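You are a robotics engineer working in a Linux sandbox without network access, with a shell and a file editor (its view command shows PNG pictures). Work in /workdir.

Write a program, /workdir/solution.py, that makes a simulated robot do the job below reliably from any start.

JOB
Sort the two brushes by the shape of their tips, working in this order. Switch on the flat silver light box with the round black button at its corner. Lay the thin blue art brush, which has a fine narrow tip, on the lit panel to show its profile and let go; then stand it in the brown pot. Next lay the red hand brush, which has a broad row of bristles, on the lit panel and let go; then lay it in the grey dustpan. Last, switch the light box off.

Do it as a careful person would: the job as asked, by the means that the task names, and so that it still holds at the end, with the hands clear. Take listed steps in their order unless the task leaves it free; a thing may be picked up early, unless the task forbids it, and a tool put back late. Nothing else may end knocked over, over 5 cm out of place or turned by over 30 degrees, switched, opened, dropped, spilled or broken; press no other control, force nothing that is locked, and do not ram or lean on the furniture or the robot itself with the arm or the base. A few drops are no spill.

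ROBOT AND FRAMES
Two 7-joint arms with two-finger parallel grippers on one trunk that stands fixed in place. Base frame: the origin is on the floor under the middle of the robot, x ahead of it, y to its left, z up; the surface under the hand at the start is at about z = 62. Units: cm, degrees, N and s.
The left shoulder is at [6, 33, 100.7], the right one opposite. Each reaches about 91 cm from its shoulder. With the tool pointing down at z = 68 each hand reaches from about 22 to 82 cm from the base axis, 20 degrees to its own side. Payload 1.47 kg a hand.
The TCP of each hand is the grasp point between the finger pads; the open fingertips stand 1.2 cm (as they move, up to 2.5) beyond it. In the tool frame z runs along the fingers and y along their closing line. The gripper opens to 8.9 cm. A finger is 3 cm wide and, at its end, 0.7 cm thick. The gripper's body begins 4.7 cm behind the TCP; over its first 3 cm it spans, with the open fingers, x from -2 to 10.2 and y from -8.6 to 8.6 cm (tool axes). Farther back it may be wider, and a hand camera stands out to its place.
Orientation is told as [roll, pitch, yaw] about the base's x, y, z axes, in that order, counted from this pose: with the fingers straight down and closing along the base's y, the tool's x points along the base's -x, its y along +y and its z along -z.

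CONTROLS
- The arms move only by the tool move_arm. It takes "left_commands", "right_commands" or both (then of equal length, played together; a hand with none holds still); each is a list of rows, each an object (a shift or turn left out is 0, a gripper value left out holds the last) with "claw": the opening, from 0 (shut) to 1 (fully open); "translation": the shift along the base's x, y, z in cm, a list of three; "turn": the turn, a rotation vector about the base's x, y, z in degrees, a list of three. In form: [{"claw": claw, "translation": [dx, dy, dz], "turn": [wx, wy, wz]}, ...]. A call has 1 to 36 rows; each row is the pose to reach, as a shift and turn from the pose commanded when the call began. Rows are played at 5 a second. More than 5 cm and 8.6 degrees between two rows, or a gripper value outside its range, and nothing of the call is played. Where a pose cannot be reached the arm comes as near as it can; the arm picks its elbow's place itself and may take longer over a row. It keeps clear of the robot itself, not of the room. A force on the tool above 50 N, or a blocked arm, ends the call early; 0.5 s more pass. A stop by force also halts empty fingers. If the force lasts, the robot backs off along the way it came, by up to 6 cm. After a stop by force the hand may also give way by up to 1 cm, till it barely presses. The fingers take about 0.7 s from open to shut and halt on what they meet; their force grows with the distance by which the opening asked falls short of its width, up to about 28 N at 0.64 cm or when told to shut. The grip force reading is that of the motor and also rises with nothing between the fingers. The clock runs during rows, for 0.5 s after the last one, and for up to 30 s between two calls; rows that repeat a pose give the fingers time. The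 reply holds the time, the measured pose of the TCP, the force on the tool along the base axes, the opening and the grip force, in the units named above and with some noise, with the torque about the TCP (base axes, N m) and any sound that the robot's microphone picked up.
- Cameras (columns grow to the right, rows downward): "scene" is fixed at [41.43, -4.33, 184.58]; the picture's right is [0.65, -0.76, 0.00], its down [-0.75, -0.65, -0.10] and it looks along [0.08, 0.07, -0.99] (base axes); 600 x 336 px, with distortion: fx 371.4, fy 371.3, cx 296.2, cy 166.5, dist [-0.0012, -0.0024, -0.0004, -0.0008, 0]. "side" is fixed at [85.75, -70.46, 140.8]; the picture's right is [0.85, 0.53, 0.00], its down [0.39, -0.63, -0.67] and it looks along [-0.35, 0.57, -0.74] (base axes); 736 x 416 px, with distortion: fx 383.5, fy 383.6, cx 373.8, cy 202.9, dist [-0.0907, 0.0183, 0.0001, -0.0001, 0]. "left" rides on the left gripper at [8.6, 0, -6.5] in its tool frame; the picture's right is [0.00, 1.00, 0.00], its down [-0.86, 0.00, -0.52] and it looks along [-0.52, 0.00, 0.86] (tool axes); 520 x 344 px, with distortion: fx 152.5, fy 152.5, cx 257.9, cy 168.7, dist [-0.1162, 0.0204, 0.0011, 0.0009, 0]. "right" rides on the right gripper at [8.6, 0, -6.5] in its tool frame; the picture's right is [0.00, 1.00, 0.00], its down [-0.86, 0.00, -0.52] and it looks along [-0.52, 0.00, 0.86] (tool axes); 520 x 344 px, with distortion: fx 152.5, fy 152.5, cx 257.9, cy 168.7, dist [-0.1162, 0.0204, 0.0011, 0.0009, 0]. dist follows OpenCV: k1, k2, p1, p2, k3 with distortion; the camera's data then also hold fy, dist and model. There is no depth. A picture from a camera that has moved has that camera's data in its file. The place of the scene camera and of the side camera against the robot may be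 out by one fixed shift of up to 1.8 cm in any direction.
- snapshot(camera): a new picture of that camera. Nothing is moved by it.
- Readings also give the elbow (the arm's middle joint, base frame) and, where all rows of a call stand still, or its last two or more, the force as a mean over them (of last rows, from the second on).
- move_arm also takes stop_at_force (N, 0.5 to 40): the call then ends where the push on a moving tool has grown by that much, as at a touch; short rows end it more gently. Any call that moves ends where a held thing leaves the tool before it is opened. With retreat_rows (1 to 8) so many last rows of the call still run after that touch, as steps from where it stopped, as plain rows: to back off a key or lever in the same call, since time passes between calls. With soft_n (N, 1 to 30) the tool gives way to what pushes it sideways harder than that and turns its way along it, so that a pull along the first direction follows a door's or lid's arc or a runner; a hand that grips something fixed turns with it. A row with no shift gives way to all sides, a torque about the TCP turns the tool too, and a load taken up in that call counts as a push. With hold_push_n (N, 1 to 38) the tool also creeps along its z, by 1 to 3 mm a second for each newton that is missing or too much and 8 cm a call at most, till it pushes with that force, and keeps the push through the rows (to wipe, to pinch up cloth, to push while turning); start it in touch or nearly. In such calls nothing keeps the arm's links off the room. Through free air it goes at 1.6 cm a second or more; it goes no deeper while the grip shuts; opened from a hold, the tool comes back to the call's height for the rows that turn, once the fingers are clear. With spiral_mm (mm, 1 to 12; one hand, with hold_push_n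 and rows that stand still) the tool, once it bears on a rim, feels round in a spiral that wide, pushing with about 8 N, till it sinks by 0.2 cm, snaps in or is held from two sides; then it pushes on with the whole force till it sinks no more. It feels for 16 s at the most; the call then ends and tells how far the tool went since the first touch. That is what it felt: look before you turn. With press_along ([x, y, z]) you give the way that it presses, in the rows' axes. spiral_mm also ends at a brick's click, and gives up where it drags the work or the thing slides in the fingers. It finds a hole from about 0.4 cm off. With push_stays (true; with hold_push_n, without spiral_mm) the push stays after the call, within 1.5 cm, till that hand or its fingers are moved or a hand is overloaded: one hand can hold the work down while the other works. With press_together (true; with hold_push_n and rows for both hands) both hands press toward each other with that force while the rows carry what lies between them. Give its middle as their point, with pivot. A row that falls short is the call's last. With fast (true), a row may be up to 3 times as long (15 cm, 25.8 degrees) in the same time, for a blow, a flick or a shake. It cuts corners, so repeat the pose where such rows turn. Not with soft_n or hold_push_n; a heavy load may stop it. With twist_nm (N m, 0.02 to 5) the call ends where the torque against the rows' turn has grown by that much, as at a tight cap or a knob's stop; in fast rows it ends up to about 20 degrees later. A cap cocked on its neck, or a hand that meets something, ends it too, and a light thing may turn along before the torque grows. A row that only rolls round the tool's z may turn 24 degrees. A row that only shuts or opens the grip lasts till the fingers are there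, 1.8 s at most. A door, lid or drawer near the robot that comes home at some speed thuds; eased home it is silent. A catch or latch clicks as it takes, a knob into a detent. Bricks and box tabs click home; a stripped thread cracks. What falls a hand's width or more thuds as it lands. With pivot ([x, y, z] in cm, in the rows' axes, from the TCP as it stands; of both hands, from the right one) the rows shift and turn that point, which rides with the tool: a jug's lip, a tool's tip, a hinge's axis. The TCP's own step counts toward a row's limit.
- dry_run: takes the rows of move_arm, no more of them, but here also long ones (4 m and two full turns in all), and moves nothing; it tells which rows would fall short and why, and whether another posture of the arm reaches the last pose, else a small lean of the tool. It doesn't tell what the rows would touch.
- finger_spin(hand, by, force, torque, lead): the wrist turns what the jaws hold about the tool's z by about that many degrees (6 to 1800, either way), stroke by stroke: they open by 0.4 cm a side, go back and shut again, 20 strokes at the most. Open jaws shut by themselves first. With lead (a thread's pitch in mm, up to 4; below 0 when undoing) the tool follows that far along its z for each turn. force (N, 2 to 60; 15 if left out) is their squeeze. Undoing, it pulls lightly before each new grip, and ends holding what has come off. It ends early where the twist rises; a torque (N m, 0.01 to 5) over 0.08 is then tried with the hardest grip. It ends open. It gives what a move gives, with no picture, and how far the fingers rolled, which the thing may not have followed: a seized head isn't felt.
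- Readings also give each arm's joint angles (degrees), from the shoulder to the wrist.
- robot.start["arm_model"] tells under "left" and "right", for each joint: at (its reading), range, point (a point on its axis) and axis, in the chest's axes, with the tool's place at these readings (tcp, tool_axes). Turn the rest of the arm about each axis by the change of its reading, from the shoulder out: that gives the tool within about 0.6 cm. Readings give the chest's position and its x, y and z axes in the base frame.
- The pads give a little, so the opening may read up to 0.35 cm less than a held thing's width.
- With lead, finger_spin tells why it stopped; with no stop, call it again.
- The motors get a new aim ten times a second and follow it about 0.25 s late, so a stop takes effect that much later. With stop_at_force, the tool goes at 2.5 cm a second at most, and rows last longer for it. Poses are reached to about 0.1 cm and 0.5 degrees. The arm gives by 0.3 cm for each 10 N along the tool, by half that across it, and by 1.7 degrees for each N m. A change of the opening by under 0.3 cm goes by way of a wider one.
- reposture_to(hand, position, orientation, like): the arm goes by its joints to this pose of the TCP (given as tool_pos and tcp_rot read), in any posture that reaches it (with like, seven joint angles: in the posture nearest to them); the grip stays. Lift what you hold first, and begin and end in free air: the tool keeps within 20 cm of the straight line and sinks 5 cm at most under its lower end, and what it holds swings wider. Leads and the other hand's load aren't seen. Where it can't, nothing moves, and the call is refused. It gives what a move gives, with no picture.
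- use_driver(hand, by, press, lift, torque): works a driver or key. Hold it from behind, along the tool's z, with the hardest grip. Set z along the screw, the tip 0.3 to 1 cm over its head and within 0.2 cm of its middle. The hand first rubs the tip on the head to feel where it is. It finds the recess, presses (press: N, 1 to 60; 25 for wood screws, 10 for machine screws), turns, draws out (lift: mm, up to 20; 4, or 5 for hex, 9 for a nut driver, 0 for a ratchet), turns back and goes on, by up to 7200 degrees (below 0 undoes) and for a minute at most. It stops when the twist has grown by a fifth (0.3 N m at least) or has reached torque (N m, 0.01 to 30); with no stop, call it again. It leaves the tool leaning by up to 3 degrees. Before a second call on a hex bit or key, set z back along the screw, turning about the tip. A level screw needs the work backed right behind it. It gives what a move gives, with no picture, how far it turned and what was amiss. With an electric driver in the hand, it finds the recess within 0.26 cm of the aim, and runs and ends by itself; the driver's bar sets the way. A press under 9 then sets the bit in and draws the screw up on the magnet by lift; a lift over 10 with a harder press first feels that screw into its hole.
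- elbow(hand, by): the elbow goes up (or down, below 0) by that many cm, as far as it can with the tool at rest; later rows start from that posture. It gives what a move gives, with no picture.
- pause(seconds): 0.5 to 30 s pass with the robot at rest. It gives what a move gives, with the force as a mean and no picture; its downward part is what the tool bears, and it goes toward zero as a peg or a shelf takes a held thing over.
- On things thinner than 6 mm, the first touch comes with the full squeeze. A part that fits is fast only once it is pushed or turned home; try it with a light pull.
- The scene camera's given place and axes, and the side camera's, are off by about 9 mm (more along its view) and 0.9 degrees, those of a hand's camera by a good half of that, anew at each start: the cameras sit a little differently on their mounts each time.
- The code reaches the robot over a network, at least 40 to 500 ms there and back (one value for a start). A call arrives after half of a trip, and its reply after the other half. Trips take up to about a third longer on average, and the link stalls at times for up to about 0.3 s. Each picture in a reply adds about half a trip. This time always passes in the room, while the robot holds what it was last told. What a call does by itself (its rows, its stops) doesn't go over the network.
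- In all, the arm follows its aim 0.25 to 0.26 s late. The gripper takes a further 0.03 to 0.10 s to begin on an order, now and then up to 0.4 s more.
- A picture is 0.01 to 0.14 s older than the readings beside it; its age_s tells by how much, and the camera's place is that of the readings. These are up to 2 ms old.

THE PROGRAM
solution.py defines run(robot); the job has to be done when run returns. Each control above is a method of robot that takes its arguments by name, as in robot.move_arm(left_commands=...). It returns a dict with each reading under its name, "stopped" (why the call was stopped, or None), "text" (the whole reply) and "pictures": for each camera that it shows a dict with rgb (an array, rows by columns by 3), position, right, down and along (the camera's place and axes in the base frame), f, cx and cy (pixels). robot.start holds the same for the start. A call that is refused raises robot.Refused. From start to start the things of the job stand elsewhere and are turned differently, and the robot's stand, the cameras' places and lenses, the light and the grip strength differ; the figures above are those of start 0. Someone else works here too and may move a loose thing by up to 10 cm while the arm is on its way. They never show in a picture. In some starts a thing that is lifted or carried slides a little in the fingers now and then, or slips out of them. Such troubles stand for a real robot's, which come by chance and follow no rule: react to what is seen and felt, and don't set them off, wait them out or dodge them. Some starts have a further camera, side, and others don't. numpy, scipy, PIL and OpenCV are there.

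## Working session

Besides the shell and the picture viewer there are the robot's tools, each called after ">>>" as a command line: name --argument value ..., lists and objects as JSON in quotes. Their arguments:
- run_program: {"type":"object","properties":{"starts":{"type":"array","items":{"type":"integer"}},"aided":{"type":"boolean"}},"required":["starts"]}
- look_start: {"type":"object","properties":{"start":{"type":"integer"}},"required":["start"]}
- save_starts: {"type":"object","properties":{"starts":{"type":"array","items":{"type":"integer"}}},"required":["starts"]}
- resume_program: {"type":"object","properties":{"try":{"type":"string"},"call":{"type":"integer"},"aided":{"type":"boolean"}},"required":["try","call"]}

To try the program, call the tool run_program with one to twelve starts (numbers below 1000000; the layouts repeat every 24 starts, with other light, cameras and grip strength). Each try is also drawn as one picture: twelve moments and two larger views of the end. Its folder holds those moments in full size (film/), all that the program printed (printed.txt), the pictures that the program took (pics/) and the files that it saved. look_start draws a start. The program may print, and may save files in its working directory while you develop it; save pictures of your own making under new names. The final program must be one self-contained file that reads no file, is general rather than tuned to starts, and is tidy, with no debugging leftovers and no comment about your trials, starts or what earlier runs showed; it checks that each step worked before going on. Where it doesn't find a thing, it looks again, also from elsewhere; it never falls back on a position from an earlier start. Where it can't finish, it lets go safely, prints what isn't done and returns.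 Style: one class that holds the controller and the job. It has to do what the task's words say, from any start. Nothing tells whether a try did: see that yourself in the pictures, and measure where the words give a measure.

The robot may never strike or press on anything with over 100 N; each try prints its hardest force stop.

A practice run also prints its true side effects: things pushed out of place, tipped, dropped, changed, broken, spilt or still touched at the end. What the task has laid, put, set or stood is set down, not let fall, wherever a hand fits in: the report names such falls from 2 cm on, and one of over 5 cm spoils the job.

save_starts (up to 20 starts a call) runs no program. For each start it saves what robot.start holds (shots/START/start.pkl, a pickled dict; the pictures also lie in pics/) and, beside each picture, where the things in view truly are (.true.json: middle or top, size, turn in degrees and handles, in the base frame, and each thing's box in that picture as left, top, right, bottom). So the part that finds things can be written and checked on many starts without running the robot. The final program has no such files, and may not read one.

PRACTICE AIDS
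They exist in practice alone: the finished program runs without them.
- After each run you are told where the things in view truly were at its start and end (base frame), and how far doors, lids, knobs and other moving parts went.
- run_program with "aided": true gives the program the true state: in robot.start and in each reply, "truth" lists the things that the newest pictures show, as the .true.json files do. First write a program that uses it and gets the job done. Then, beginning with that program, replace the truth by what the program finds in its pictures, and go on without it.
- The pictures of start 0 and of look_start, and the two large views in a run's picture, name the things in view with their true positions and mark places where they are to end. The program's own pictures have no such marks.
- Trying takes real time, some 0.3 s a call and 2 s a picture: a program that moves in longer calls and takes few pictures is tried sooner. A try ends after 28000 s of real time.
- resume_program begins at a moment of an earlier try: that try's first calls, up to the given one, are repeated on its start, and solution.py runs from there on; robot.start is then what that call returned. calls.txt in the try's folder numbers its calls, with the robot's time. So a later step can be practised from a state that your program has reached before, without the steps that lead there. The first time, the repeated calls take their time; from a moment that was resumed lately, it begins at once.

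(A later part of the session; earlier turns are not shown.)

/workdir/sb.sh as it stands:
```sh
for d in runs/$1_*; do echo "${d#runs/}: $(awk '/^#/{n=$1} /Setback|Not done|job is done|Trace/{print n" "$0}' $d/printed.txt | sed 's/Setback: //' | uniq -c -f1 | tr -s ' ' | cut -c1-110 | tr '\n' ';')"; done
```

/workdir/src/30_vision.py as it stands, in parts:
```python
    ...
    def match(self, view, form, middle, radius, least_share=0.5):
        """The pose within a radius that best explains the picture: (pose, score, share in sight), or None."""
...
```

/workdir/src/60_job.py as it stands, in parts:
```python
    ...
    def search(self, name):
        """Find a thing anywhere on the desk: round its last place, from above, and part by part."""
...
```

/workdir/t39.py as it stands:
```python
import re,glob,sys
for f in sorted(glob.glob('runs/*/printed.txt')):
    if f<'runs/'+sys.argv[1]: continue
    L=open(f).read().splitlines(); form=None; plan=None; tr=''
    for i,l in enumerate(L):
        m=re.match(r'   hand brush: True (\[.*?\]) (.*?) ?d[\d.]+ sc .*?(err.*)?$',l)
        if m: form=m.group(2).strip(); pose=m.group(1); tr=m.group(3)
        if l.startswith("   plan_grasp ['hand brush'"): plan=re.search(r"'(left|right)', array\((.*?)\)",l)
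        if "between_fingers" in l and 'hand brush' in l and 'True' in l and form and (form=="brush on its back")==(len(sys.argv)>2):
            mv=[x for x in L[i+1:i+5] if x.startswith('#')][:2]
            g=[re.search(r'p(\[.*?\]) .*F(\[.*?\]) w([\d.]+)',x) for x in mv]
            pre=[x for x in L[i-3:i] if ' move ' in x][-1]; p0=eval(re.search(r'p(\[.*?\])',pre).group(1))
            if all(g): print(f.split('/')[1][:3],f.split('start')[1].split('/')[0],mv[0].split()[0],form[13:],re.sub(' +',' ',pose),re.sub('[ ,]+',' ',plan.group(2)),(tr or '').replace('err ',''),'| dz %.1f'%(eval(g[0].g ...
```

```bash
cd /workdir; bash sb.sh 048; python3 t39.py 048 | cut -c1-200
```

```text
048_start19:  1 #53 the art brush is not between the fingers; 1 #99 the hand brush is not in the fingers; 1 #114 the light has gone out; 1 #144 the hand brush is not in the fingers; 8 #150 the hand brush is not between the fingers; 1 #239 The job is done.;
048_start20:  1 #65 the hand brush is not in the fingers; 1 #83 the light has gone out; 2 #111 the hand brush is not in the fingers; 3 #127 the hand brush is not between the fingers; 5 #161 the hand brush was not seen to lie still; 1 #233 Not done: lay the hand brush in the dustpan;
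048_start21:  2 #67 the hand brush is not in the fingers; 1 #113 The job is done.;
048_start22:  1 #44 the art brush is not between the fingers; 2 #90 the hand brush is not in the fingers; 1 #144 The job is done.;
048_start28:  1 #62 the hand brush is not in the fingers; 1 #70 the hand brush is not between the fingers; 1 #95 the hand brush is not in the fingers; 9 #102 the hand brush is not between the fingers; 1 #183 Not done: lay the hand brush in the dustpan;
048_start32:  2 #59 the hand brush is not in the fingers; 2 #94 the hand brush is not between the fingers; 1 #122 no way to bring the hand brush to the light box; 1 #129 the hand brush does not lie well within the dustpan; 1 #137 the hand brush was not seen to lie still; 1 #162 The job is done.;
048_start33:  1 #25 the art brush is not between the fingers; 2 #68 the hand brush is not in the fingers; 1 #117 The job is done.;
048_start4:  2 #62 the hand brush is not in the fingers; 1 #110 The job is done.;
048_start43:  1 #39 the art brush is not between the fingers; 2 #81 the hand brush is not in the fingers; 1 #133 The job is done.;
048_start46:  1 #60 the hand brush is not in the fingers; 1 #70 the hand brush is not between the fingers; 1 #98 the hand brush is not in the fingers; 1 #123 The job is done.;
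048_start5:  2 #61 the hand brush is not in the fingers; 1 #116 The job is done.;
048_start9:  1 #37 the art brush is not between the fingers; 1 #77 the hand brush is not in the fingers; 1 #92 the hand brush is not between the fingers; 1 #106 the light has gone out; 1 #139 the hand brush is not in the fingers; 1 #162 The job is done.;
048 19 #108 right [ 51.3 0.6 62. 271.2] [ 4.5 -2.2 5.1 0. 0. ] [1.  0.1] -1 tilt 90 | dz 0.1 [-0.4, 0.3, 2.4] 1.58 > 1.58 
048 19 #127 right [ 67.3 2.1 64.2 269.7] [ 5. 0. 3. 0. -15.] [0.9 0.2] -0 tilt 90 | dz 0.0 [-1.4, -0.6, -0.8] 6.14 > 6.08 
048 19 #140 right [ 67. 1.9 64.2 270.3] [ 4.5 0. 2.8 180. 0. ] [ 1.2 -0.1] 0 tilt 90 | dz 0.0 [0.2, -0.5, 0.2] 6.07 > 6.07 
048 19 #225 right [ 60.2 -17.8 62. 331. ] [ 5.1 -2.2 5.4 180. 15. ] [0.8 0.7] -1 tilt 101 | dz 0.1 [-2.3, -3.0, 4.2] 1.58 > 1.58 TOUCH
048 21 #98 right [ 39.6 -5. 62. 254. ] [4.5 0. 2.8 0. 0. ] [ 1.5 -0. ] 1 tilt 90 | dz 0.0 [0.0, -0.3, 2.2] 6.09 > 6.09 
048 22 #99 left [ 56.4 -8.7 62. 274.7] [ 5.6 2.2 5.4 180. 25. ] [-1.  -0.1] 1 tilt 90 | dz 0.0 [0.2, -0.7, 2.8] 1.59 > 1.59 
048 22 #114 left [ 69.5 2.9 64.2 268.9] [4.5 0. 2.8 0. 0. ] [-1.1  0.5] -0 tilt 90 | dz 0.0 [-0.2, 0.4, 0.2] 6.11 > 6.11 
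048 22 #128 left [ 71.7 -32.8 62. 317.7] [ 4. 0. 3. 180. -15.] [-0.7 -0.5] -1 tilt 86 | dz 0.0 [0.7, -0.8, -0.6] 6.15 > 6.15 
048 28 #80 left [ 59.5 1.2 62. 260.3] [ 5.7 2.2 5.4 0. -30. ] [-1.9 -0.1] 2 tilt 62 | dz 0.7 [-0.1, -1.4, 10.7] 2.67 > 1.67 TOUCH
048 28 #92 left [ 69.8 2. 64.2 267.9] [ 5. 0. 3. 0. -15.] [-1.5 -0.1] -0 tilt 90 | dz 0.1 [1.0, 1.2, 1.4] 6.06 > 6.06 
048 43 #116 left [ 70.4 -29.1 62. 308.6] [ 4. 0. 3. 180. -15.] [-0.9 -1. ] 1 tilt 83 | dz 0.0 [-0.7, 0.6, 2.0] 6.18 > 6.18 
048 46 #107 left [ 75. -39. 62. 61.5] [ 4. 0. 3. 0. 15.] [ 0.9 -1. ] -2 tilt 90 | dz 0.0 [0.6, -0.3, 2.4] 6.14 > 6.14 
048 5 #72 left [59.8 4.6 64.2 87.3] [ 4.5 0. 2.8 180. 0. ] [ 1.1 -0.1] 0 tilt 90 | dz 0.0 [-0.8, -0.1, 2.8] 6.08 > 6.08 
048 5 #89 left [ 64.8 6.4 64.2 270.3] [ 4.5 0. 2.8 180. 0. ] [-1.  -0.1] 0 tilt 90 | dz 0.0 [-0.9, -1.1, 2.0] 6.08 > 6.08 
048 5 #100 left [ 64.1 -22.5 62. 303.1] [ 4.5 0. 2.8 180. 0. ] [-0.9 -0.2] 1 tilt 89 | dz 0.0 [-0.5, 0.7, 0.0] 6.11 > 6.11 
048 9 #147 left [ 73.1 -31.1 62. 29.4] [ 4. 0. 3. 180. -15.] [-0.  -0.9] -1 tilt 90 | dz 0.0 [0.0, -0.2, 0.2] 6.07 > 6.07 
```

```bash
cd /workdir; grep -v "snap\|dustpan:\|pot:\|art brush:\|in hand" runs/048_start28/printed.txt | awk '/^#93/{p=1} p' | cut -c1-175 | sed 's/ q\[.*\] / /' | head -60
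```

```text
#93 move r t245 p[69.92, -2.74, 71.29] r[0.0, 15.2, -91.8] F[-0.9, 0.0, -2.7] w6.06 
   out_of_balance ['right'] -> False  (0.0s)
   plan_ending ['dustpan'] -> (np.float64(4.717255969574518), array([ 61.6, -31.7,  65.3, 146.4, -15. ]))  (0.1s)
#94 move r t248 p[69.33, -25.71, 72.38] r[0.1, 15.2, -160.2] F[-0.5, 0.2, -0.5] w7.26 
#95 move r t250 p[69.32, -25.7, 72.36] r[0.1, 15.2, -160.2] F[0.1, 0.4, 1.2] w0.02 
SLIP at [  70.2  -22.8   72.2 -146.7  -15.1] edge 27.2 pot [53.6 37.1] w 0.02
Setback: the hand brush is not in the fingers
#96 elbo r t251 p[69.33, -25.69, 72.37] r[0.1, 15.2, -160.1] F[-0.3, 0.4, 0.1] w0.02 
#97 move r t255 p[72.07, -20.43, 83.98] r[0.0, 0.1, -60.0] F[-0.7, 0.6, 0.7] w8.85 
   hand brush: True [ 73.6 -18.2  62.  215.9] brush on its left d0.8 sc [(0.61, 1.0), 0, (0.97, 1.0), (0.57, 1.0)] err [-0.5  0.3] -0 tilt 89
   plan_grasp ['hand brush', 'dustpan'] -> (np.float64(9.26509279465051), 'right', array([4.5, 2.2, 5.1, 0. , 0. ]), 0)  (0.3s)
   plan_grasp ['hand brush', 'light box'] -> (np.float64(12.49169981437161), 'right', array([  7.4,  -0. ,   3.1, 180. ,  25. ]), 0)  (1.1s)
   plan_grasp ['hand brush', 'dustpan'] -> (np.float64(9.26509279465051), 'right', array([4.5, 2.2, 5.1, 0. , 0. ]), 0)  (0.3s)
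#99 move r t263 p[71.29, -22.51, 79.09] r[0.1, 0.0, -144.1] F[-0.2, 0.4, 0.5] w4.06 
   hand brush: True [ 72.7 -17.7  62.  215.5] brush on its left d0.9 sc [(0.59, 0.79), (0.65, 0.94), (0.88, 0.89), (0.62, 1.0)] err [-1.4  0.7] -1 tilt 89
#101 move r t267 p[70.49, -22.06, 76.09] r[0.1, 0.0, -144.6] F[-0.1, 0.5, -0.5] w4.06 
#102 move r t272 p[70.42, -22.0, 67.94] r[0.1, 0.0, -144.6] F[-0.1, -0.3, 0.7] w3.99 stopped in row 22 (right hand): the force on the tool chan
Setback: the hand brush is not between the fingers
#103 move r t274 p[70.7, -22.09, 75.96] r[0.1, 0.0, -144.6] F[-0.3, 0.3, -0.8] w4.05 
#104 move r t278 p[70.75, -14.34, 83.91] r[0.0, 0.1, -59.9] F[-0.1, 0.6, 0.1] w8.86 
   hand brush: True [ 73.5 -18.   62.  213.9] brush on its left d0.9 sc [(0.6, 1.0), 0, (0.85, 1.0), (0.52, 1.0)] err [-0.6  0.3] -1 tilt 89
   plan_grasp ['hand brush', 'dustpan'] -> (np.float64(10.470154290258401), 'right', array([  4.5,   2.2,   5.1, 180. ,   0. ]), 0)  (0.3s)
   plan_grasp ['hand brush', 'light box'] -> (np.float64(11.583973736534638), 'right', array([  7.5,   0. ,   3.2,   0. , -30. ]), 0)  (1.1s)
   plan_grasp ['hand brush', 'dustpan'] -> (np.float64(10.470154290258401), 'right', array([  4.5,   2.2,   5.1, 180. ,   0. ]), 0)  (0.3s)
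#106 move r t286 p[71.0, -18.47, 81.44] r[0.0, 0.0, 167.1] F[0.1, -0.1, -0.3] w3.96 
#107 move r t291 p[71.02, -22.5, 79.02] r[0.0, -0.1, 33.9] F[0.5, 0.3, 0.7] w3.96 
   hand brush: True [ 73.3 -17.1  62.  215.8] brush on its left d0.7 sc [(0.57, 0.99), (0.72, 1.0), (0.99, 1.0), (0.64, 0.87)] err [-0.7  1.2] 1 tilt 89
#109 move r t295 p[71.0, -21.62, 75.98] r[0.1, -0.1, 36.0] F[0.2, 0.0, -0.4] w3.96 
#110 move r t300 p[71.09, -21.7, 67.98] r[0.1, -0.1, 36.0] F[0.0, -1.4, 1.2] w3.96 stopped in row 20 (right hand): the force on the tool change
Setback: the hand brush is not between the fingers
#111 move r t302 p[71.06, -21.55, 75.93] r[-0.4, 0.0, 36.0] F[0.0, 0.4, -0.2] w3.96 
#112 elbo r t303 p[71.02, -21.53, 75.95] r[-0.4, 0.0, 36.1] F[0.1, -0.3, -0.3] w3.96 
#113 move r t305 p[71.29, -20.47, 83.92] r[-0.1, 0.1, 59.7] F[-0.6, -0.6, -0.5] w8.9 
   hand brush: True [ 74.2 -17.   62.  216.5] brush on its left d0.9 sc [(0.61, 1.0), (0.73, 1.0), (0.99, 1.0), (0.63, 0.88)] err [0.1 1.3] 1 tilt 89
   plan_grasp ['hand brush', 'dustpan'] -> (np.float64(10.474401538165544), 'right', array([  5.1,   2.2,   5.4,   0. , -15. ]), 0)  (0.3s)
   plan_grasp ['hand brush', 'light box'] -> (np.float64(12.958298315955634), 'right', array([  7.5,   0. ,   3.2,   0. , -30. ]), 0)  (1.1s)
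   plan_grasp ['hand brush', 'dustpan'] -> (np.float64(10.474401538165544), 'right', array([  5.1,   2.2,   5.4,   0. , -15. ]), 0)  (0.3s)
#115 move r t313 p[69.89, -22.09, 83.86] r[-0.2, 8.0, 142.7] F[0.0, 0.7, 0.3] w4.03 
#116 move r t317 p[68.73, -23.61, 78.85] r[-0.2, 15.2, -143.5] F[0.1, 0.8, 0.3] w3.99 
   hand brush: True [ 73.1 -17.4  62.  215.8] brush on its left d0.7 sc [(0.6, 0.88), (0.65, 0.94), (0.98, 0.98), (0.63, 0.98)] err [-1.   0.9] 1 tilt 89
#118 move r t321 p[68.18, -23.51, 75.99] r[-0.2, 15.2, -144.0] F[0.8, 0.5, -0.6] w4.06 
#119 move r t325 p[70.01, -22.17, 68.16] r[-0.2, 15.2, -144.0] F[0.1, 0.5, -0.2] w4.06 stopped in row 21 (right hand): the force on the tool ch
Setback: the hand brush is not between the fingers
#120 move r t327 p[68.09, -23.53, 75.97] r[-0.2, 15.2, -144.5] F[0.5, 0.3, 0.2] w4.06 
#121 elbo r t328 p[68.08, -23.56, 76.0] r[-0.2, 15.2, -144.5] F[-0.2, 1.0, -0.4] w4.06 
#122 move r t333 p[66.97, -7.13, 84.0] r[0.2, -20.1, -60.5] F[-0.2, 0.5, -0.6] w8.87 
   hand brush: True [ 74.  -18.   62.  208.4] brush on its left d1.0 sc [0, 0, (0.8, 1.0), (0.6, 1.0)] err [-0.1  0.3] -7 tilt 89
   plan_grasp ['hand brush', 'dustpan'] -> (np.float64(10.772179837399973), 'right', array([4.5, 2.2, 5.1, 0. , 0. ]), 0)  (0.3s)
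   plan_grasp ['hand brush', 'light box'] -> (np.float64(14.239218385486737), 'right', array([  7.5,   0. ,   3.2,   0. , -30. ]), 0)  (1.1s)
   plan_grasp ['hand brush', 'dustpan'] -> (np.float64(10.772179837399973), 'right', array([4.5, 2.2, 5.1, 0. , 0. ]), 0)  (0.3s)
#124 move r t341 p[70.96, -22.12, 79.1] r[0.0, -0.1, -151.8] F[0.7, -1.1, 0.2] w4.0 
   hand brush: True [ 72.7 -17.5  62.  215.8] brush on its left d0.9 sc [(0.58, 0.79), (0.66, 0.93), (0.89, 0.9), (0.64, 1.0)] err [-1.4  0.8] 1 tilt 89
#126 move r t344 p[70.25, -21.99, 76.12] r[0.0, -0.2, -144.5] F[0.2, 0.5, 0.8] w4.0 
#127 move r t349 p[70.22, -22.06, 67.98] r[0.0, -0.2, -144.5] F[-0.1, -0.1, 0.3] w4.0 stopped in row 20 (right hand): the force on the tool change
Setback: the hand brush is not between the fingers
#128 move r t351 p[70.28, -22.15, 76.34] r[0.0, -0.2, -144.5] F[-0.1, 0.1, -0.7] w4.0 
#129 move r t355 p[70.74, -13.99, 84.0] r[0.1, 0.1, -60.0] F[-0.5, -0.8, -0.1] w8.82 
   hand brush: True [ 73.5 -18.   62.  213.7] brush on its left d0.9 sc [(0.6, 1.0), 0, (0.85, 1.0), (0.52, 1.0)] err [-0.6  0.3] -1 tilt 89
   plan_grasp ['hand brush', 'dustpan'] -> (np.float64(11.544842620261152), 'right', array([  5.1,   2.2,   5.4, 180. ,  15. ]), 0)  (0.3s)
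   plan_grasp ['hand brush', 'light box'] -> (np.float64(11.584350939476526), 'right', array([  7.5,   0. ,   3.2,   0. , -30. ]), 0)  (1.2s)
```

```bash
cd /workdir; cat mm.py; grep -v "snap\|pot:\|art brush:\|in hand" runs/048_start32/printed.txt | awk '/^#85/{p=1} p' | cut -c1-175 | sed 's/ q\[.*\] / /' | head -80
```

```text
# montage by run:call
import sys; from rp import *; from mont import mont
ims=[];labs=[]
for a in sys.argv[2:]:
    run,calls=a.split(':'); calls=[int(c) for c in calls.split(',')]
    for e in shots(run):
        if e['call'] in calls: ims.append(cv2.resize(cv2.imread(e['file']),(520,344))); labs.append(f"{run[4:]} #{e['call']} {e['camera']}")
cv2.imwrite('v/a.jpg',mont(ims,int(sys.argv[1]),labs),[1,88])
#85 move r t219 p[70.89, 1.74, 68.01] r[0.3, 15.1, -105.2] F[-0.7, -0.2, 1.9] w3.6 
#86 move r t221 p[70.91, 1.74, 72.02] r[0.3, 15.0, -105.3] F[0.3, -0.4, -0.5] w2.42 
   out_of_balance ['right'] -> False  (0.0s)
   plan_ending ['dustpan'] -> (np.float64(4.270948329206565), array([ 66.3, -29.6,  66. , 315.7, -15. ]))  (0.1s)
#87 move r t226 p[66.33, -29.69, 74.05] r[0.2, 14.9, -44.6] F[-0.7, 0.2, 0.5] w4.79 
#88 move r t227 p[66.33, -29.69, 74.05] r[0.2, 14.9, -44.6] F[0.6, -1.0, 0.1] w0.04 
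SLIP at [ 66.2 -29.   74.  -45.1 -15. ] edge 23.6 pot [59.6 37. ] w 0.04
Setback: the hand brush is not in the fingers
#89 move r t229 p[60.72, -22.53, 84.06] r[0.2, -0.1, -60.2] F[-1.0, -0.9, -0.3] w8.91 
   hand brush: True [ 59.1 -29.   62.  302.5] brush on its back d0.9 sc [0, (0.96, 1.0), (0.66, 1.0), (0.52, 1.0)] err [-0.2 -0.8] -6 tilt 162
   plan_grasp ['hand brush', 'dustpan'] -> (np.float64(3.479187140944485), 'right', array([4.5, 0. , 3.4, 0. , 0. ]), 0)  (0.6s)
   plan_grasp ['hand brush', 'dustpan'] -> (np.float64(3.479187140944485), 'right', array([4.5, 0. , 3.4, 0. , 0. ]), 0)  (0.6s)
#91 move r t235 p[61.51, -32.92, 77.45] r[0.0, -0.1, -58.0] F[0.1, 1.0, 0.5] w6.27 
   dustpan: False [ 71.8 -27.1  62.  185.7]  d1.0 sc [0] 
   hand brush: True [ 59.  -29.   62.  303.8] brush on its back d0.6 sc [0, (0.94, 0.99), (0.49, 0.88), 0] err [-0.3 -0.8] -4 tilt 162
#93 move r t238 p[61.58, -32.69, 74.42] r[-0.1, 0.0, -56.2] F[0.4, 0.0, 1.2] w6.27 
#94 move r t243 p[61.54, -32.69, 66.05] r[0.0, 0.0, -56.2] F[0.2, -0.4, 0.8] w6.27 stopped in row 22 (right hand): the force on the tool change
Setback: the hand brush is not between the fingers
#95 move r t245 p[61.57, -32.66, 74.36] r[-0.1, 0.0, -56.2] F[0.3, -1.0, 0.0] w6.27 
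#96 move r t248 p[57.08, -25.37, 88.98] r[0.2, 0.0, -60.1] F[-0.3, -0.3, 0.8] w8.87 
   hand brush: True [ 58.8 -28.8  62.  302.5] brush on its back d1.1 sc [0, (0.94, 1.0), 0, 0] err [-0.4 -0.5] -5 tilt 163
   plan_grasp ['hand brush', 'dustpan'] -> (np.float64(3.478769209378091), 'right', array([  4.5,   0. ,   3.4, 180. ,   0. ]), 0)  (0.5s)
   plan_grasp ['hand brush', 'dustpan'] -> (np.float64(3.478769209378091), 'right', array([  4.5,   0. ,   3.4, 180. ,   0. ]), 0)  (0.5s)
#98 move r t255 p[50.07, -29.06, 83.27] r[0.1, 0.0, -148.8] F[0.8, 0.1, 0.3] w6.27 
#99 move r t259 p[61.19, -32.62, 77.42] r[0.3, -0.1, 122.5] F[0.3, 0.4, 0.4] w6.27 
   dustpan: False [ 71.8 -27.1  62.  185.7]  d1.0 sc [0] 
   hand brush: True [ 58.4 -27.2  62.  305.5] brush on its back d0.7 sc [0, (0.78, 1.0), (0.62, 1.0), 0] err [-0.8  1.1] -2 tilt 163
   plan_grasp ['hand brush', 'dustpan'] -> (np.float64(3.439941397623255), 'right', array([  4.5,   0. ,   3.4, 180. ,   0. ]), 0)  (0.5s)
#101 move r t263 p[61.02, -30.94, 77.39] r[0.4, -0.1, 125.2] F[0.5, -0.2, -0.8] w6.27 
   dustpan: False [ 71.8 -27.1  62.  185.7]  d1.0 sc [0] 
   hand brush: True [ 58.2 -27.3  62.  304.6] brush on its back d0.7 sc [0, (0.82, 1.0), (0.56, 1.0), (0.5, 0.79)] err [-1.  1.] -3 tilt 163
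#103 move r t267 p[60.64, -31.09, 74.31] r[0.4, -0.1, 124.7] F[-1.8, 0.4, -0.6] w6.27 
#104 move r t272 p[60.83, -31.03, 66.17] r[0.2, 0.0, 124.8] F[-0.9, -0.8, 1.9] w6.27 stopped in row 21 (right hand): the force on the tool change
Setback: the hand brush is not between the fingers
#105 move r t274 p[60.53, -31.06, 74.17] r[0.2, 0.0, 124.3] F[0.9, 0.0, -0.3] w6.27 
#106 move r t276 p[60.15, -30.9, 83.93] r[-0.1, -0.3, 119.6] F[0.5, 0.1, -0.2] w8.87 
   hand brush: True [ 58.1 -27.1  62.  304.1] brush on its back d0.9 sc [0, (0.79, 1.0), 0, 0] err [-1.1  1.2] -4 tilt 163
   plan_grasp ['hand brush', 'dustpan'] -> (np.float64(3.688894412881371), 'right', array([  3.9,   0. ,   3.7, 180. , -15. ]), 0)  (0.5s)
   plan_grasp ['hand brush', 'dustpan'] -> (np.float64(3.688894412881371), 'right', array([  3.9,   0. ,   3.7, 180. , -15. ]), 0)  (0.5s)
#108 move r t282 p[58.43, -27.7, 77.18] r[-0.2, 15.0, 123.7] F[0.7, 0.6, 0.3] w6.3 
   dustpan: False [ 71.8 -27.1  62.  185.7]  d1.0 sc [0] 
   hand brush: True [ 59.1 -28.5  62.  303.9] brush on its back d0.7 sc [0, (0.8, 1.0), (0.63, 1.0), (0.51, 0.9)] err [-0.1 -0.2] -4 tilt 163
   plan_grasp ['hand brush', 'dustpan'] -> (np.float64(3.6998225870063965), 'right', array([  3.9,   0. ,   3.7, 180. , -15. ]), 0)  (0.5s)
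#110 elbo r t285 p[58.43, -27.73, 77.19] r[-0.2, 15.0, 123.7] F[0.7, -0.4, 0.5] w6.3 
#111 move r t287 p[59.29, -29.11, 77.18] r[-0.1, 15.0, 123.7] F[-0.6, 0.1, 0.7] w6.3 
   dustpan: False [ 71.8 -27.1  62.  185.7]  d1.0 sc [0] 
   hand brush: True [ 59.  -28.5  62.  304.5] brush on its back d0.7 sc [0, (0.84, 1.0), (0.62, 1.0), 0] err [-0.2 -0.2] -3 tilt 163
#113 move r t291 p[59.78, -29.76, 74.29] r[-0.1, 15.0, 124.2] F[0.1, -0.3, 0.1] w6.3 
#114 move r t296 p[61.05, -31.5, 66.11] r[-0.2, 15.0, 124.1] F[-0.5, 0.2, 1.3] w6.3 stopped in row 23 (right hand): the force on the tool chan
   between_fingers ['right', 'hand brush'] -> True  (0.0s)
#116 move r t298 p[61.21, -31.39, 66.35] r[-0.4, 15.0, 124.3] F[-0.5, 1.8, 5.3] w3.81 
#117 move r t300 p[61.27, -31.33, 70.32] r[0.0, 15.0, 124.3] F[0.3, 0.3, -3.2] w3.81 
   out_of_balance ['right'] -> False  (0.0s)
   plan_ending ['dustpan'] -> (np.float64(2.87638156781795), array([ 66.5, -29.6,  66. , 495.7, -15. ]))  (0.1s)
#118 elbo r t301 p[61.27, -31.33, 70.3] r[0.0, 15.0, 124.3] F[0.6, 0.6, -2.2] w3.81 
#119 move r t304 p[66.52, -29.74, 73.84] r[0.0, 14.9, 135.5] F[-0.8, 1.0, -1.9] w3.77 
#120 move r t307 p[66.47, -29.69, 68.64] r[0.0, 14.9, 135.5] F[0.5, 0.8, -2.6] w3.77 stopped in row 12 (right hand): the force on the tool cha
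#121 move r t308 p[66.52, -29.72, 68.51] r[0.0, 14.9, 135.5] F[0.4, 0.0, -2.1] w3.71 stopped in row 3 (right hand): the force on the tool chan
   set_down [] -> 2.530322006268406  (0.0s)
#122 move r t310 p[66.44, -29.77, 73.9] r[0.0, 14.9, 135.5] F[0.3, 0.0, -2.7] w3.71 
   plan_ending ['light box'] -> (np.float64(605.2137242134378), array([ 73.6,  10.6,  67.9, 255. , -15. ]))  (1.2s)
Setback: no way to bring the hand brush to the light box
   plan_ending ['dustpan'] -> (np.float64(3.384092278699416), array([ 66.1, -25.7,  66. , 595.7, -15. ]))  (0.1s)
#123 move r t316 p[57.15, -27.72, 83.02] r[-0.1, 15.1, -174.8] F[0.4, -0.6, -2.8] w3.68 
#124 move r t320 p[66.0, -25.7, 73.98] r[0.1, 15.0, -124.2] F[-0.5, 0.4, -3.1] w3.68 
#125 move r t323 p[65.92, -25.68, 67.62] r[0.1, 15.0, -124.3] F[0.7, 0.1, -1.9] w3.62 stopped in row 15 (right hand): the force on the tool chan
#126 move r t324 p[65.98, -25.7, 67.28] r[0.1, 15.0, -124.3] F[-0.1, 0.0, -1.3] w3.62 stopped in row 4 (right hand): the force on the tool chang
   set_down [] -> 1.3003220062684022  (0.0s)
#127 move r t326 p[66.08, -25.74, 67.27] r[-0.3, 15.1, -123.8] F[0.5, -0.4, -0.1] w6.3 
#128 move r t328 p[64.4, -28.43, 78.83] r[-0.2, 15.1, -123.4] F[0.1, 0.2, 0.4] w6.3 
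   dustpan: False [ 71.8 -27.1  62.  185.7]  d1.0 sc [0] 
   hand brush: True [ 62.9 -29.   62.   54.8] brush on its back d0.7 sc [0, (0.84, 1.0), (0.56, 1.0), (0.55, 1.0)] err [-0.6 -0.5] 1 tilt 170
   dustpan: True [ 74.6 -41.3  62.  179.8]  d1.4 sc [(0.65, 0.87)] err [-0.   0.4] 1 tilt 0
Setback: the hand brush does not lie well within the dustpan
   plan_grasp ['hand brush', 'dustpan'] -> (np.float64(9.2883744641542), 'right', array([  6.5,   0. ,   3.4, 180. ,   0. ]), 0)  (0.4s)
   plan_grasp ['hand brush', 'light box'] -> (np.float64(19.882711165574456), 'right', array([  7.1,  -0. ,   3.7, 180. ,  15. ]), 0)  (1.8s)
   plan_grasp ['hand brush', 'dustpan'] -> (np.float64(9.2883744641542), 'right', array([  6.5,   0. ,   3.4, 180. ,   0. ]), 0)  (0.4s)
#130 move r t335 p[66.73, -23.74, 77.31] r[-0.2, 0.1, -124.8] F[0.0, -0.2, 0.7] w6.3 
   dustpan: False [ 74.6 -41.3  62.  179.8]  d1.4 sc [0] 
   hand brush: True [ 61.3 -31.1  62.   54.7] brush on its back d0.8 sc [0, (0.91, 1.0), (0.52, 1.0), (0.6, 1.0)] err [-2.2 -2.6] 1 tilt 170
```

```bash
cd /workdir; python3 mm.py 3 048_start28:98,100,108 048_start32:90,92,129 048_start20:120,160,200; grep -n "dustpan:" runs/048_start32/printed.txt | cut -c1-130 | tail -22;  grep -v "snap\|dustpan:\|pot:\|art brush:\|in hand\|plan_grasp" runs/048_start20/printed.txt | awk '/^#110/{p=1} p' | cut -c1-160 | sed 's/ q\[.*\] / /' | head -50
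```

```text
96:   dustpan: True [ 72.1 -27.1  62.  185.4]  d2.1 sc [(0.64, 1.0)] err [ 0.6 -0.2] -1 tilt 0
106:   dustpan: False [ 72.1 -27.1  62.  185.4]  d2.1 sc [0] 
129:   dustpan: False [ 72.1 -27.1  62.  185.4]  d2.1 sc [0] 
147:   dustpan: False [ 72.1 -27.1  62.  185.4]  d2.1 sc [0] 
153:   dustpan: True [ 71.8 -27.1  62.  185.7]  d1.0 sc [(0.99, 1.0)] err [ 0.3 -0.2] -0 tilt 0
160:   dustpan: False [ 71.8 -27.1  62.  185.7]  d1.0 sc [0] 
182:   dustpan: False [ 71.8 -27.1  62.  185.7]  d1.0 sc [0] 
197:   dustpan: False [ 71.8 -27.1  62.  185.7]  d1.0 sc [0] 
203:   dustpan: False [ 71.8 -27.1  62.  185.7]  d1.0 sc [0] 
217:   dustpan: False [ 71.8 -27.1  62.  185.7]  d1.0 sc [0] 
224:   dustpan: False [ 71.8 -27.1  62.  185.7]  d1.0 sc [0] 
252:   dustpan: False [ 71.8 -27.1  62.  185.7]  d1.0 sc [0] 
254:   dustpan: True [ 74.6 -41.3  62.  179.8]  d1.4 sc [(0.65, 0.87)] err [-0.   0.4] 1 tilt 0
262:   dustpan: False [ 74.6 -41.3  62.  179.8]  d1.4 sc [0] 
268:   dustpan: False [ 74.6 -41.3  62.  179.8]  d1.4 sc [0] 
274:   dustpan: False [ 74.6 -41.3  62.  179.8]  d1.4 sc [0] 
280:   dustpan: False [ 74.6 -41.3  62.  179.8]  d1.4 sc [0] 
289:   dustpan: False [ 74.6 -41.3  62.  179.8]  d1.4 sc [0] 
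295:   dustpan: False [ 74.6 -41.3  62.  179.8]  d1.4 sc [0] 
313:   dustpan: True [ 75.  -41.5  62.  177.5]  d0.7 sc [(0.65, 0.99)] err [0.4 0.2] -1 tilt 0
315:   dustpan: True [ 75.  -41.5  62.  177.5]  d0.7 sc [(0.64, 0.99)] err [0.4 0.2] -1 tilt 0
320:   dustpan: False [ 75.  -41.5  62.  177.5]  d0.7 sc [0] 
#110 move r t279 p[69.61, -19.98, 72.52] r[0.1, 0.3, -108.0] F[-0.3, -0.4, 2.2] w4.73 
#111 move r t280 p[69.71, -19.93, 72.62] r[0.2, 0.1, -108.4] F[-0.6, -0.9, 4.3] w0.0 
SLIP at [  68.2  -15.4   72.2 -102.5   -0.1] edge 29.6 pot [53.8 36.2] w 0.0
Setback: the hand brush is not in the fingers
#112 move r t284 p[69.16, -12.33, 83.93] r[0.2, -0.1, -60.2] F[-0.4, -0.3, -0.4] w8.87 
   hand brush: True [ 69.5 -10.7  64.2 264.8] brush on its back d0.7 sc [0, (0.98, 1.0), 0, 0] err [0.1 0.1] -0 tilt 176
#114 move r t289 p[69.09, -15.14, 79.54] r[0.1, -0.1, -95.0] F[-0.7, 0.3, 0.7] w6.27 
   hand brush: True [ 69.5 -11.   64.2 264.3] brush on its back d0.6 sc [0, (0.97, 0.99), 0, 0] err [ 0.1 -0.2] -1 tilt 176
#116 move r t293 p[69.09, -15.59, 76.56] r[0.1, -0.1, -95.4] F[-0.2, -0.8, -0.6] w6.27 
#117 move r t298 p[69.11, -15.57, 67.67] r[0.1, -0.1, -95.4] F[0.4, -0.3, 0.0] w6.27 
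   between_fingers ['right', 'hand brush'] -> True  (0.0s)
#119 move r t300 p[69.11, -15.56, 67.58] r[0.1, -0.1, -95.9] F[0.5, -0.7, 0.1] w3.58 
#120 move r t301 p[69.14, -15.67, 71.58] r[0.1, -0.1, -95.9] F[0.0, 0.4, -2.3] w3.58 
   out_of_balance ['right'] -> False  (0.0s)
   plan_ending ['dustpan'] -> (np.float64(3.682291453187253), array([ 59.5, -44.4,  65.7, 581.5,   0. ]))  (0.1s)
#121 move r t305 p[68.6, -37.93, 72.48] r[0.3, -0.1, -117.3] F[0.0, -1.2, 0.6] w0.02 stopped in row 12 (right hand): the held thing
Setback: the hand brush is not in the fingers
#122 move r t307 p[72.69, -30.07, 84.01] r[0.0, 0.0, -119.8] F[0.1, 0.5, 0.1] w8.9 
   hand brush: True [ 70.5 -25.3  62.  259.5] brush on its back d0.8 sc [0, (0.94, 1.0), 0, 0] err [-0.3 -1. ] 6 tilt 163
#124 move r t315 p[70.76, -23.23, 78.03] r[0.0, -25.1, -100.5] F[0.4, 0.4, 0.0] w6.27 
   hand brush: True [ 71.3 -26.3  62.  260.3] brush on its back d0.6 sc [0, (0.91, 0.99), 0, 0] err [ 0.5 -2. ] 7 tilt 163
#126 move r t319 p[71.4, -25.63, 75.27] r[-0.2, -25.1, -99.4] F[0.1, -0.1, -0.4] w6.27 
#127 move r t323 p[70.92, -28.7, 68.53] r[-0.2, -25.1, -99.4] F[-0.5, -0.1, -0.9] w6.27 stopped in row 17 (right hand): the for
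Setback: the hand brush is not between the fingers
#128 move r t325 p[71.45, -25.59, 75.28] r[0.0, -25.0, -99.5] F[0.0, -0.1, 0.1] w6.27 
#129 move r t327 p[71.39, -22.4, 84.07] r[0.1, 0.2, -90.2] F[0.1, 0.1, -0.5] w8.87 
   hand brush: True [ 71.4 -25.6  62.  261.2] brush on its back d0.9 sc [0, (0.83, 1.0), 0, 0] err [ 0.6 -1.3] 7 tilt 164
#131 move r t332 p[70.69, -29.92, 77.56] r[-0.2, 0.1, -98.7] F[0.2, -0.7, -0.1] w6.28 
   hand brush: True [ 70.8 -25.6  62.  258.4] brush on its back d0.6 sc [0, (0.93, 0.99), 0, (0.64, 0.84)] err [-0.  -1.3] 4 tilt 164
#133 move r t336 p[69.91, -29.93, 74.46] r[0.2, 0.1, -101.7] F[0.6, -0.5, -0.1] w6.28 
#134 move r t340 p[69.93, -29.96, 66.35] r[0.2, 0.1, -101.7] F[-0.2, -1.1, -0.6] w6.28 stopped in row 21 (right hand): the force on
Setback: the hand brush is not between the fingers
#135 move r t342 p[69.82, -29.94, 74.47] r[-0.3, 0.1, -101.7] F[0.0, -0.1, -0.4] w6.28 
#136 move r t345 p[70.79, -21.66, 84.02] r[-0.1, 0.2, -90.0] F[-0.5, 1.0, -0.9] w8.88 
   hand brush: True [ 71.6 -25.3  62.  261.1] brush on its back d0.9 sc [0, (0.89, 1.0), 0, 0] err [ 0.8 -1. ] 7 tilt 164
#138 move r t351 p[70.78, -25.57, 80.8] r[-0.2, 0.1, 175.7] F[0.2, -0.4, 0.2] w6.27 
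#139 move r t355 p[70.81, -29.71, 77.43] r[-0.1, -0.1, 81.2] F[0.0, 0.8, 0.9] w6.27 
   hand brush: True [ 70.5 -23.7  62.  259.7] brush on its back d0.7 sc [0, (0.85, 1.0), (0.58, 0.82), (0.75, 1.0)] err [-0.3  0.6] 6 tilt 164
#141 elbo r t359 p[70.79, -29.73, 77.5] r[-0.2, 0.1, 81.1] F[-0.6, 0.5, 0.0] w6.27 
#142 move r t361 p[69.53, -28.04, 77.42] r[-0.1, 0.1, 79.6] F[0.2, -0.4, -0.8] w6.27 
   hand brush: True [ 71.  -23.5  62.  260.1] brush on its back d0.7 sc [0, (0.87, 1.0), (0.54, 0.81), (0.84, 1.0)] err [0.2 0.8] 6 tilt 164
#144 move r t365 p[70.16, -27.83, 74.35] r[0.0, 0.1, 80.1] F[-1.1, 0.5, -0.5] w6.27 
#145 move r t370 p[70.14, -27.86, 65.99] r[0.0, 0.1, 80.1] F[-0.3, -0.1, 0.0] w6.27 stopped in row 23 (right hand): the force on th
   between_fingers ['right', 'hand brush'] -> False  (0.0s)
Setback: the hand brush is not between the fingers
#147 move r t372 p[70.22, -27.8, 74.36] r[0.0, 0.1, 80.1] F[0.0, 0.2, 0.1] w6.27 
#148 move r t374 p[71.04, -27.44, 84.02] r[-0.2, 0.0, 90.1] F[-0.2, 0.2, -0.4] w8.86 
   hand brush: True [ 70.7 -23.9  62.  260.8] brush on its back d0.9 sc [0, (0.72, 1.0), 0, 0] err [-0.1  0.4] 7 tilt 164
#150 move r t380 p[70.68, -24.68, 77.26] r[-0.2, 14.8, 80.9] F[0.2, 0.5, -0.5] w6.3 
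   hand brush: True [ 73.  -24.8  62.  251.9] brush on its right d0.7 sc [0, (0.8, 1.0), (0.53, 0.9), (0.83, 1.0)] err [ 2.2 -0.5] -2 tilt 164
```

View /workdir/v/a.jpg

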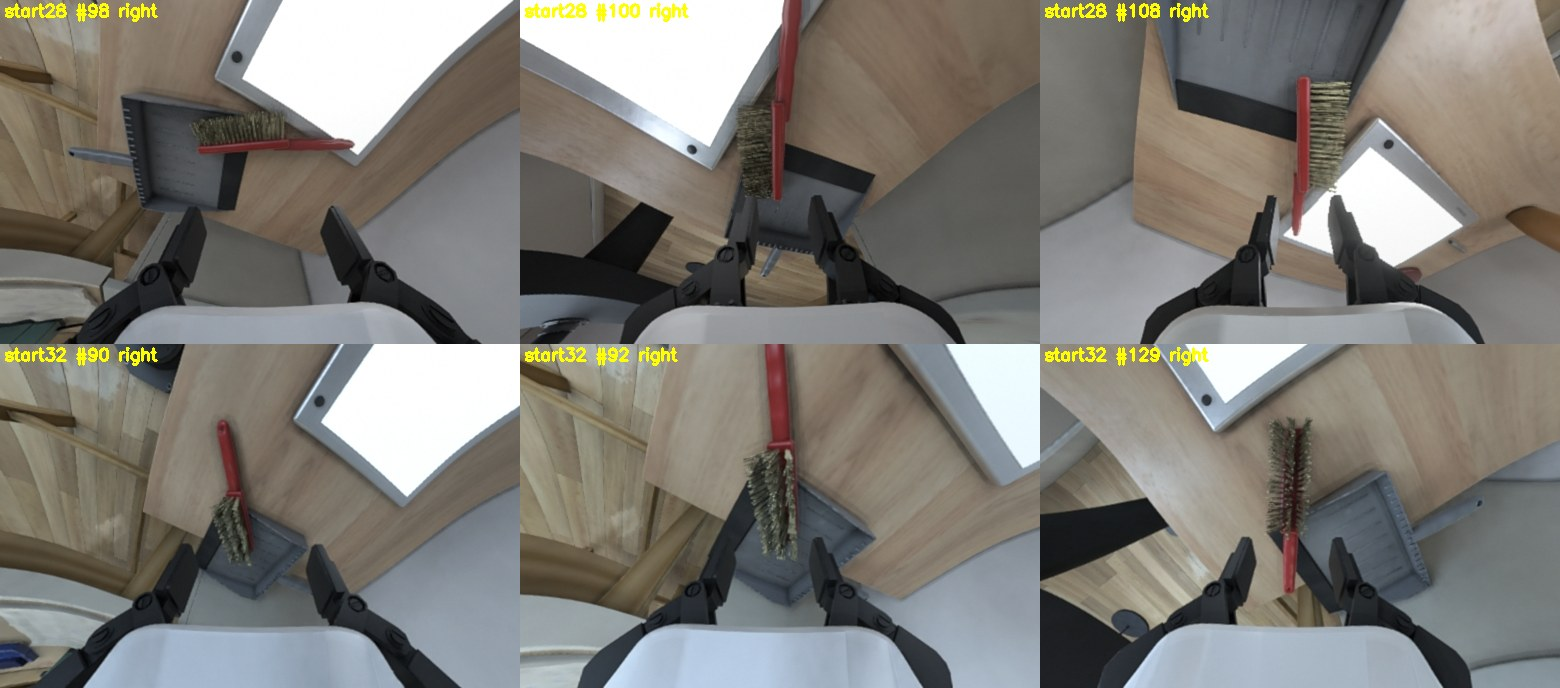

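```bash
cd /workdir; cat rp.py; grep -v "snap\|pot:\|art brush:" runs/048_start32/printed.txt | awk '/^#76/{p=1} /^#87/{p=0} p' | cut -c1-175 | sed 's/ q\[.*\] / /'
cat > t43.py <<'EOF'
import re,glob,collections
D=collections.defaultdict(list)
for f in sorted(glob.glob('runs/*/printed.txt')):
    if f<'runs/030': continue
    L=open(f).read().splitlines(); form=None
    for i,l in enumerate(L):
        m=re.match(r'   hand brush: True (\[.*?\]) (.*?) ?d[\d.]+ sc',l)
        if m: form=m.group(2).strip()
        if l.startswith('   out_of_balance'):
            ws=[float(re.search(r' w([\d.]+)',x).group(1)) for x in L[i-2:i] if re.search(r' w([\d.]+)',x)]
            if len(ws)==2: D[form[:14]].append((round(ws[1]-ws[0],2),ws[0],f[5:].split('/')[0]))
for k,v in D.items():
    v.sort(); print(k,len(v),v[:6],v[-2:]); print('  w',sorted(x[1] for x in v)[:8],sorted(x[1] for x in v)[-5:])
EOF
python3 t43.py
```

```text
# replay harness: recorded snapshots with the state at that moment
import sys,glob,pickle,json,types,copy,os,numpy as np,cv2
src=''.join(open(f).read() for f in sorted(glob.glob('/workdir/src/*.py')))
if os.environ.get('SRC'): src=open(os.environ['SRC']).read()
M=types.ModuleType('m'); exec(src,M.__dict__)
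np.set_printoptions(precision=1,suppress=True,linewidth=220)
NAMES={"art brush":"art brush","hand brush":"hand brush","pot":"brush water pot","dustpan":"dustpan","light box":"light box"}
class R:
    Refused=KeyError
    def __init__(s,st): s.start=st
def pic(f):
    j=json.load(open(f[:-4]+'.json')); j['rgb']=cv2.imread(f)[...,::-1].copy(); return j
def shots(run):
    rec=pickle.load(open(f'/workdir/runs/{run}/record.pkl','rb'))
    fs=[f for f in sorted(glob.glob(f'/workdir/runs/{run}/pics/*.png')) if not os.path.basename(f).startswith('000_')]
    B0=M.BrushSorter(R(rec['start']))
    for k in ('scene','left','right'): B0.make_view(k,pic(f'/workdir/runs/{run}/pics/000_{k}.png'))
    for f,e in zip(fs,rec['log']):
        e['file']=f; e['run']=run
        def make(e=e,f=f):
            B=copy.copy(B0); B.rays=B0.rays; B.readings=dict(e['readings'])
            for k,v in copy.deepcopy(e['state']).items():
                if k=='solids': v={**v,**M.SOLIDS}
                k=='wood' or setattr(B,k,v)
            p=pic(f); return B,B.make_view(e['camera'],p),p
        e['make']=make
        yield e
def true_pose(e,name):
    T=e['truth'].get(NAMES[name])
    if not T or not T.get('centre'): return None
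    return np.array([*T['centre'],T['yaw']+90*(name=='light box'),T.get('tilt',0)])
def runs(pats): return [os.path.basename(os.path.dirname(f)) for p in pats for f in sorted(glob.glob(f'/workdir/runs/{p}/record.pkl'))]
 320 [(-0.05, 3.62, '047_start20'), (0.0, 3.52, '033_start0'), (0.0, 3.52, '035_start9'), (0.0, 3.52, '040_start0'), (0.0, 3.53, '036_start127'), (0.0, 3.53, '047_start43')] [(0.0, 3.67, '031_start124'), (0.0, 3.68, '032_start13')]
  w [3.52, 3.52, 3.52, 3.53, 3.53, 3.54, 3.54, 3.54] [3.65, 3.65, 3.66, 3.67, 3.68]
brush on its b 55 [(-1.21, 3.6, '045_start32'), (-1.18, 3.58, '048_start32'), (-1.18, 3.6, '048_start32'), (-0.41, 4.17, '045_start2'), (-0.02, 3.64, '048_start9'), (0.0, 2.36, '047_start22')] [(0.0, 3.64, '048_start32'), (0.0, 3.81, '048_start32')]
  w [2.36, 2.39, 2.63, 3.57, 3.57, 3.57, 3.58, 3.58] [3.63, 3.64, 3.64, 3.81, 4.17]
brush on its l 39 [(-1.0, 2.67, '048_start28'), (-0.3, 2.0, '047_start22'), (-0.11, 1.72, '047_start5'), (-0.07, 1.71, '047_start19'), (-0.06, 1.67, '047_start4'), (-0.06, 1.68, '047_start5')] [(0.0, 6.15, '048_start22'), (0.0, 6.18, '048_start43')]
  w [1.59, 1.6, 1.6, 1.67, 1.68, 1.68, 1.68, 1.68] [6.13, 6.13, 6.14, 6.15, 6.18]
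brush on its r 19 [(-0.08, 6.18, '045_start9'), (-0.06, 2.46, '045_start4'), (-0.06, 6.14, '048_start19'), (0.0, 1.58, '048_start19'), (0.0, 1.58, '048_start19'), (0.0, 1.61, '047_start28')] [(0.0, 6.16, '040_start9'), (0.0, 6.16, '045_start5')]
  w [1.58, 1.58, 1.61, 1.61, 1.62, 2.46, 6.07, 6.09] [6.14, 6.15, 6.16, 6.16, 6.18]
```

```bash
cd /workdir; python3 t39.py 030 back | cut -c1-170 | awk '{ if ($0 ~ /TOUCH/ || $0 ~ /> [0-2]\./) print }'; python3 t39.py 030 back | wc -l; grep -v "snap\|pot:\|art brush:" runs/048_start32/printed.txt | awk '/^#6[0-9] /{p=1} /^#87/{p=0} p' | cut -c1-175 | sed 's/ q\[.*\] / /' | grep -v dustpan:
```

```text
035 9 #88 back [ 76.1 7.9 64.2 256.2] [ 8.1 0. 3.7 0. -42. ] [-0.2  0.1] 0 tilt 177 | dz 0.0 [-1.6, 0.9, 2.2] 3.6 > 3.6 TOUCH
045 16 #77 back [ 48.3 -4.7 62. 270.1] [4.5 0. 4.9 0. 0. ] [-0.   0.2] 0 tilt 177 | dz -0.0 [0.2, 0.0, -0.7] 2.39 > 2.39 
045 2 #72 back [ 78.4 -0.9 64.2 266.7] [ 6.1 0. 3.7 0. -42. ] [0.  0.2] 1 tilt 177 | dz 0.3 [-0.6, -2.1, 5.3] 4.21 > 6.34 TOUCH
045 32 #81 back [ 49.8 1.8 62. 276.5] [ 5.7 0. 3.8 0. -30. ] [-0.2  0.1] 1 tilt 177 | dz 0.0 [-0.4, 0.1, 0.0] 3.6 > 2.39 
047 22 #152 back [ 70.6 -18.4 62. 352.7] [ 3.3 0. 5.3 180. -30. ] [ 0.7 -0. ] 1 tilt 177 | dz -0.0 [-0.9, -0.7, -0.2] 2.36 > 2.36 
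047 32 #108 back [ 55.5 -16.6 62. 310.6] [ 2.9 0. 5.2 180. -42. ] [0.1 0. ] -2 tilt 170 | dz 0.1 [-0.3, 0.0, 4.3] 2.63 > 2.63 
048 32 #69 back [ 72.4 7.2 64.2 261.5] [ 5.7 0. 3.8 0. -30. ] [-0.2 -0.2] 0 tilt 177 | dz -0.0 [1.4, 0.0, -0.2] 3.58 > 2.4 
048 32 #85 back [ 72.2 6.7 64.2 254.8] [ 5.1 0. 3.7 0. -15. ] [-0.3 -0.3] -0 tilt 177 | dz 0.1 [-0.7, -0.2, 1.9] 3.6 > 2.42 
048 32 #116 back [ 59. -28.5 62. 304.5] [ 3.9 0. 3.7 180. -15. ] [-0.2 -0.2] -3 tilt 163 | dz 0.2 [-0.5, 1.8, 5.3] 3.81 > 3.81 TOUCH
048 9 #136 back [66.7 6.3 64.2 73.7] [ 3.3 0. 3.8 180. -30. ] [-0.4 -0.3] -1 tilt 177 | dz 0.0 [-1.8, 0.2, 0.5] 3.64 > 3.62 TOUCH
58
#60 move r t156 p[44.95, -33.01, 109.45] r[-0.1, -0.2, -28.1] F[-0.1, -0.8, -0.1] w8.88 
#61 move l t160 p[60.36, 0.87, 83.89] r[0.2, -20.0, 30.1] F[-0.1, -0.2, -0.3] w8.87 
   hand brush: True [ 72.2   6.9  64.2 258.7] brush on its back d0.9 sc [0, (0.93, 1.0), 0, 0] err [-0.4 -0.5] -2 tilt 177
   plan_grasp ['hand brush', 'light box'] -> (np.float64(7.835589114680662), 'right', array([  5.7,   0. ,   3.8,   0. , -30. ]), 0)  (1.9s)
#63 move l t168 p[45.12, 33.03, 109.66] r[-0.1, 0.0, 28.1] F[0.4, -0.7, -0.2] w8.87 
#64 move r t172 p[69.66, -4.44, 77.87] r[-0.1, 29.8, -101.5] F[-0.4, 0.2, -0.3] w6.29 
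   hand brush: True [ 72.4   7.2  64.2 261.5] brush on its back d0.7 sc [0, (0.97, 1.0), 0, 0] err [-0.2 -0.2] 0 tilt 177
#66 move r t176 p[70.88, -2.83, 75.56] r[0.0, 29.7, -98.7] F[-0.5, 0.1, -0.8] w6.29 
#67 move r t181 p[71.57, 1.51, 67.8] r[0.0, 29.8, -98.7] F[0.3, 0.4, 0.4] w6.29 
   between_fingers ['right', 'hand brush'] -> True  (0.0s)
#69 move r t183 p[71.54, 1.51, 67.76] r[0.1, 29.7, -98.7] F[1.4, 0.0, -0.2] w3.58 
#70 move r t186 p[71.46, 1.37, 71.58] r[-0.1, 29.7, -98.8] F[-1.0, -0.9, 0.2] w2.4 
   out_of_balance ['right'] -> False  (0.0s)
   plan_ending ['light box'] -> (np.float64(6.4010080707257355), array([ 71.1,   1.3,  68. , 255. , -30. ]))  (1.0s)
#71 move r t189 p[71.01, 1.28, 75.79] r[-0.1, 29.6, -104.7] F[0.4, -0.4, -2.5] w2.4 
#72 move r t192 p[70.94, 1.26, 71.56] r[-0.1, 29.7, -104.8] F[-0.5, 0.1, -1.8] w2.4 stopped in row 10 (right hand): the force on the tool change
#73 move r t192 p[70.96, 1.28, 71.56] r[-0.1, 29.7, -104.8] F[0.1, 0.2, -1.9] w2.4 stopped in row 2 (right hand): the force on the tool changed 
   set_down [] -> 3.6091369189782085  (0.0s)
#74 move r t194 p[70.95, 1.25, 71.58] r[0.0, 29.8, -104.7] F[0.2, 0.0, -0.1] w6.28 
#75 move r t196 p[69.47, -4.57, 82.01] r[0.0, 29.8, -104.7] F[0.2, 0.1, -0.1] w6.28 
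   hand brush: True [ 72.2   6.7  64.2 255.3] brush on its back d0.8 sc [0, (0.88, 1.0), 0, 0] err [-0.3 -0.3] 0 tilt 177
   panel_has_moved [] -> False  (0.0s)
   glow [] -> 1.9247355461120605  (0.0s)
#77 move r t202 p[66.14, -16.72, 84.03] r[0.2, -19.8, -60.3] F[-0.1, 0.0, -0.5] w8.87 
   plan_grasp ['hand brush', 'dustpan'] -> (np.float64(6.445391596648358), 'right', array([  5.1,   0. ,   3.7,   0. , -15. ]), 0)  (0.6s)
   plan_grasp ['hand brush', 'dustpan'] -> (np.float64(6.445391596648358), 'right', array([  5.1,   0. ,   3.7,   0. , -15. ]), 0)  (0.6s)
#79 elbo r t205 p[66.15, -16.62, 84.08] r[0.3, -19.9, -60.2] F[-0.3, -0.2, -0.6] w8.87 
#80 move r t208 p[70.18, -1.26, 79.39] r[0.2, 15.1, -104.8] F[0.5, -0.4, 0.4] w6.27 
   hand brush: True [ 72.2   6.7  64.2 254.8] brush on its back d0.7 sc [0, (0.9, 1.0), 0, 0] err [-0.3 -0.3] -0 tilt 177
#82 move r t212 p[70.38, -0.55, 76.6] r[0.2, 15.1, -105.3] F[0.4, 0.5, 0.4] w6.27 
#83 move r t217 p[70.86, 1.74, 67.96] r[0.2, 15.1, -105.3] F[-0.5, 0.0, -0.2] w6.27 
   between_fingers ['right', 'hand brush'] -> True  (0.0s)
#85 move r t219 p[70.89, 1.74, 68.01] r[0.3, 15.1, -105.2] F[-0.7, -0.2, 1.9] w3.6 
#86 move r t221 p[70.91, 1.74, 72.02] r[0.3, 15.0, -105.3] F[0.3, -0.4, -0.5] w2.42 
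   out_of_balance ['right'] -> False  (0.0s)
   plan_ending ['dustpan'] -> (np.float64(4.270948329206565), array([ 66.3, -29.6,  66. , 315.7, -15. ]))  (0.1s)
```

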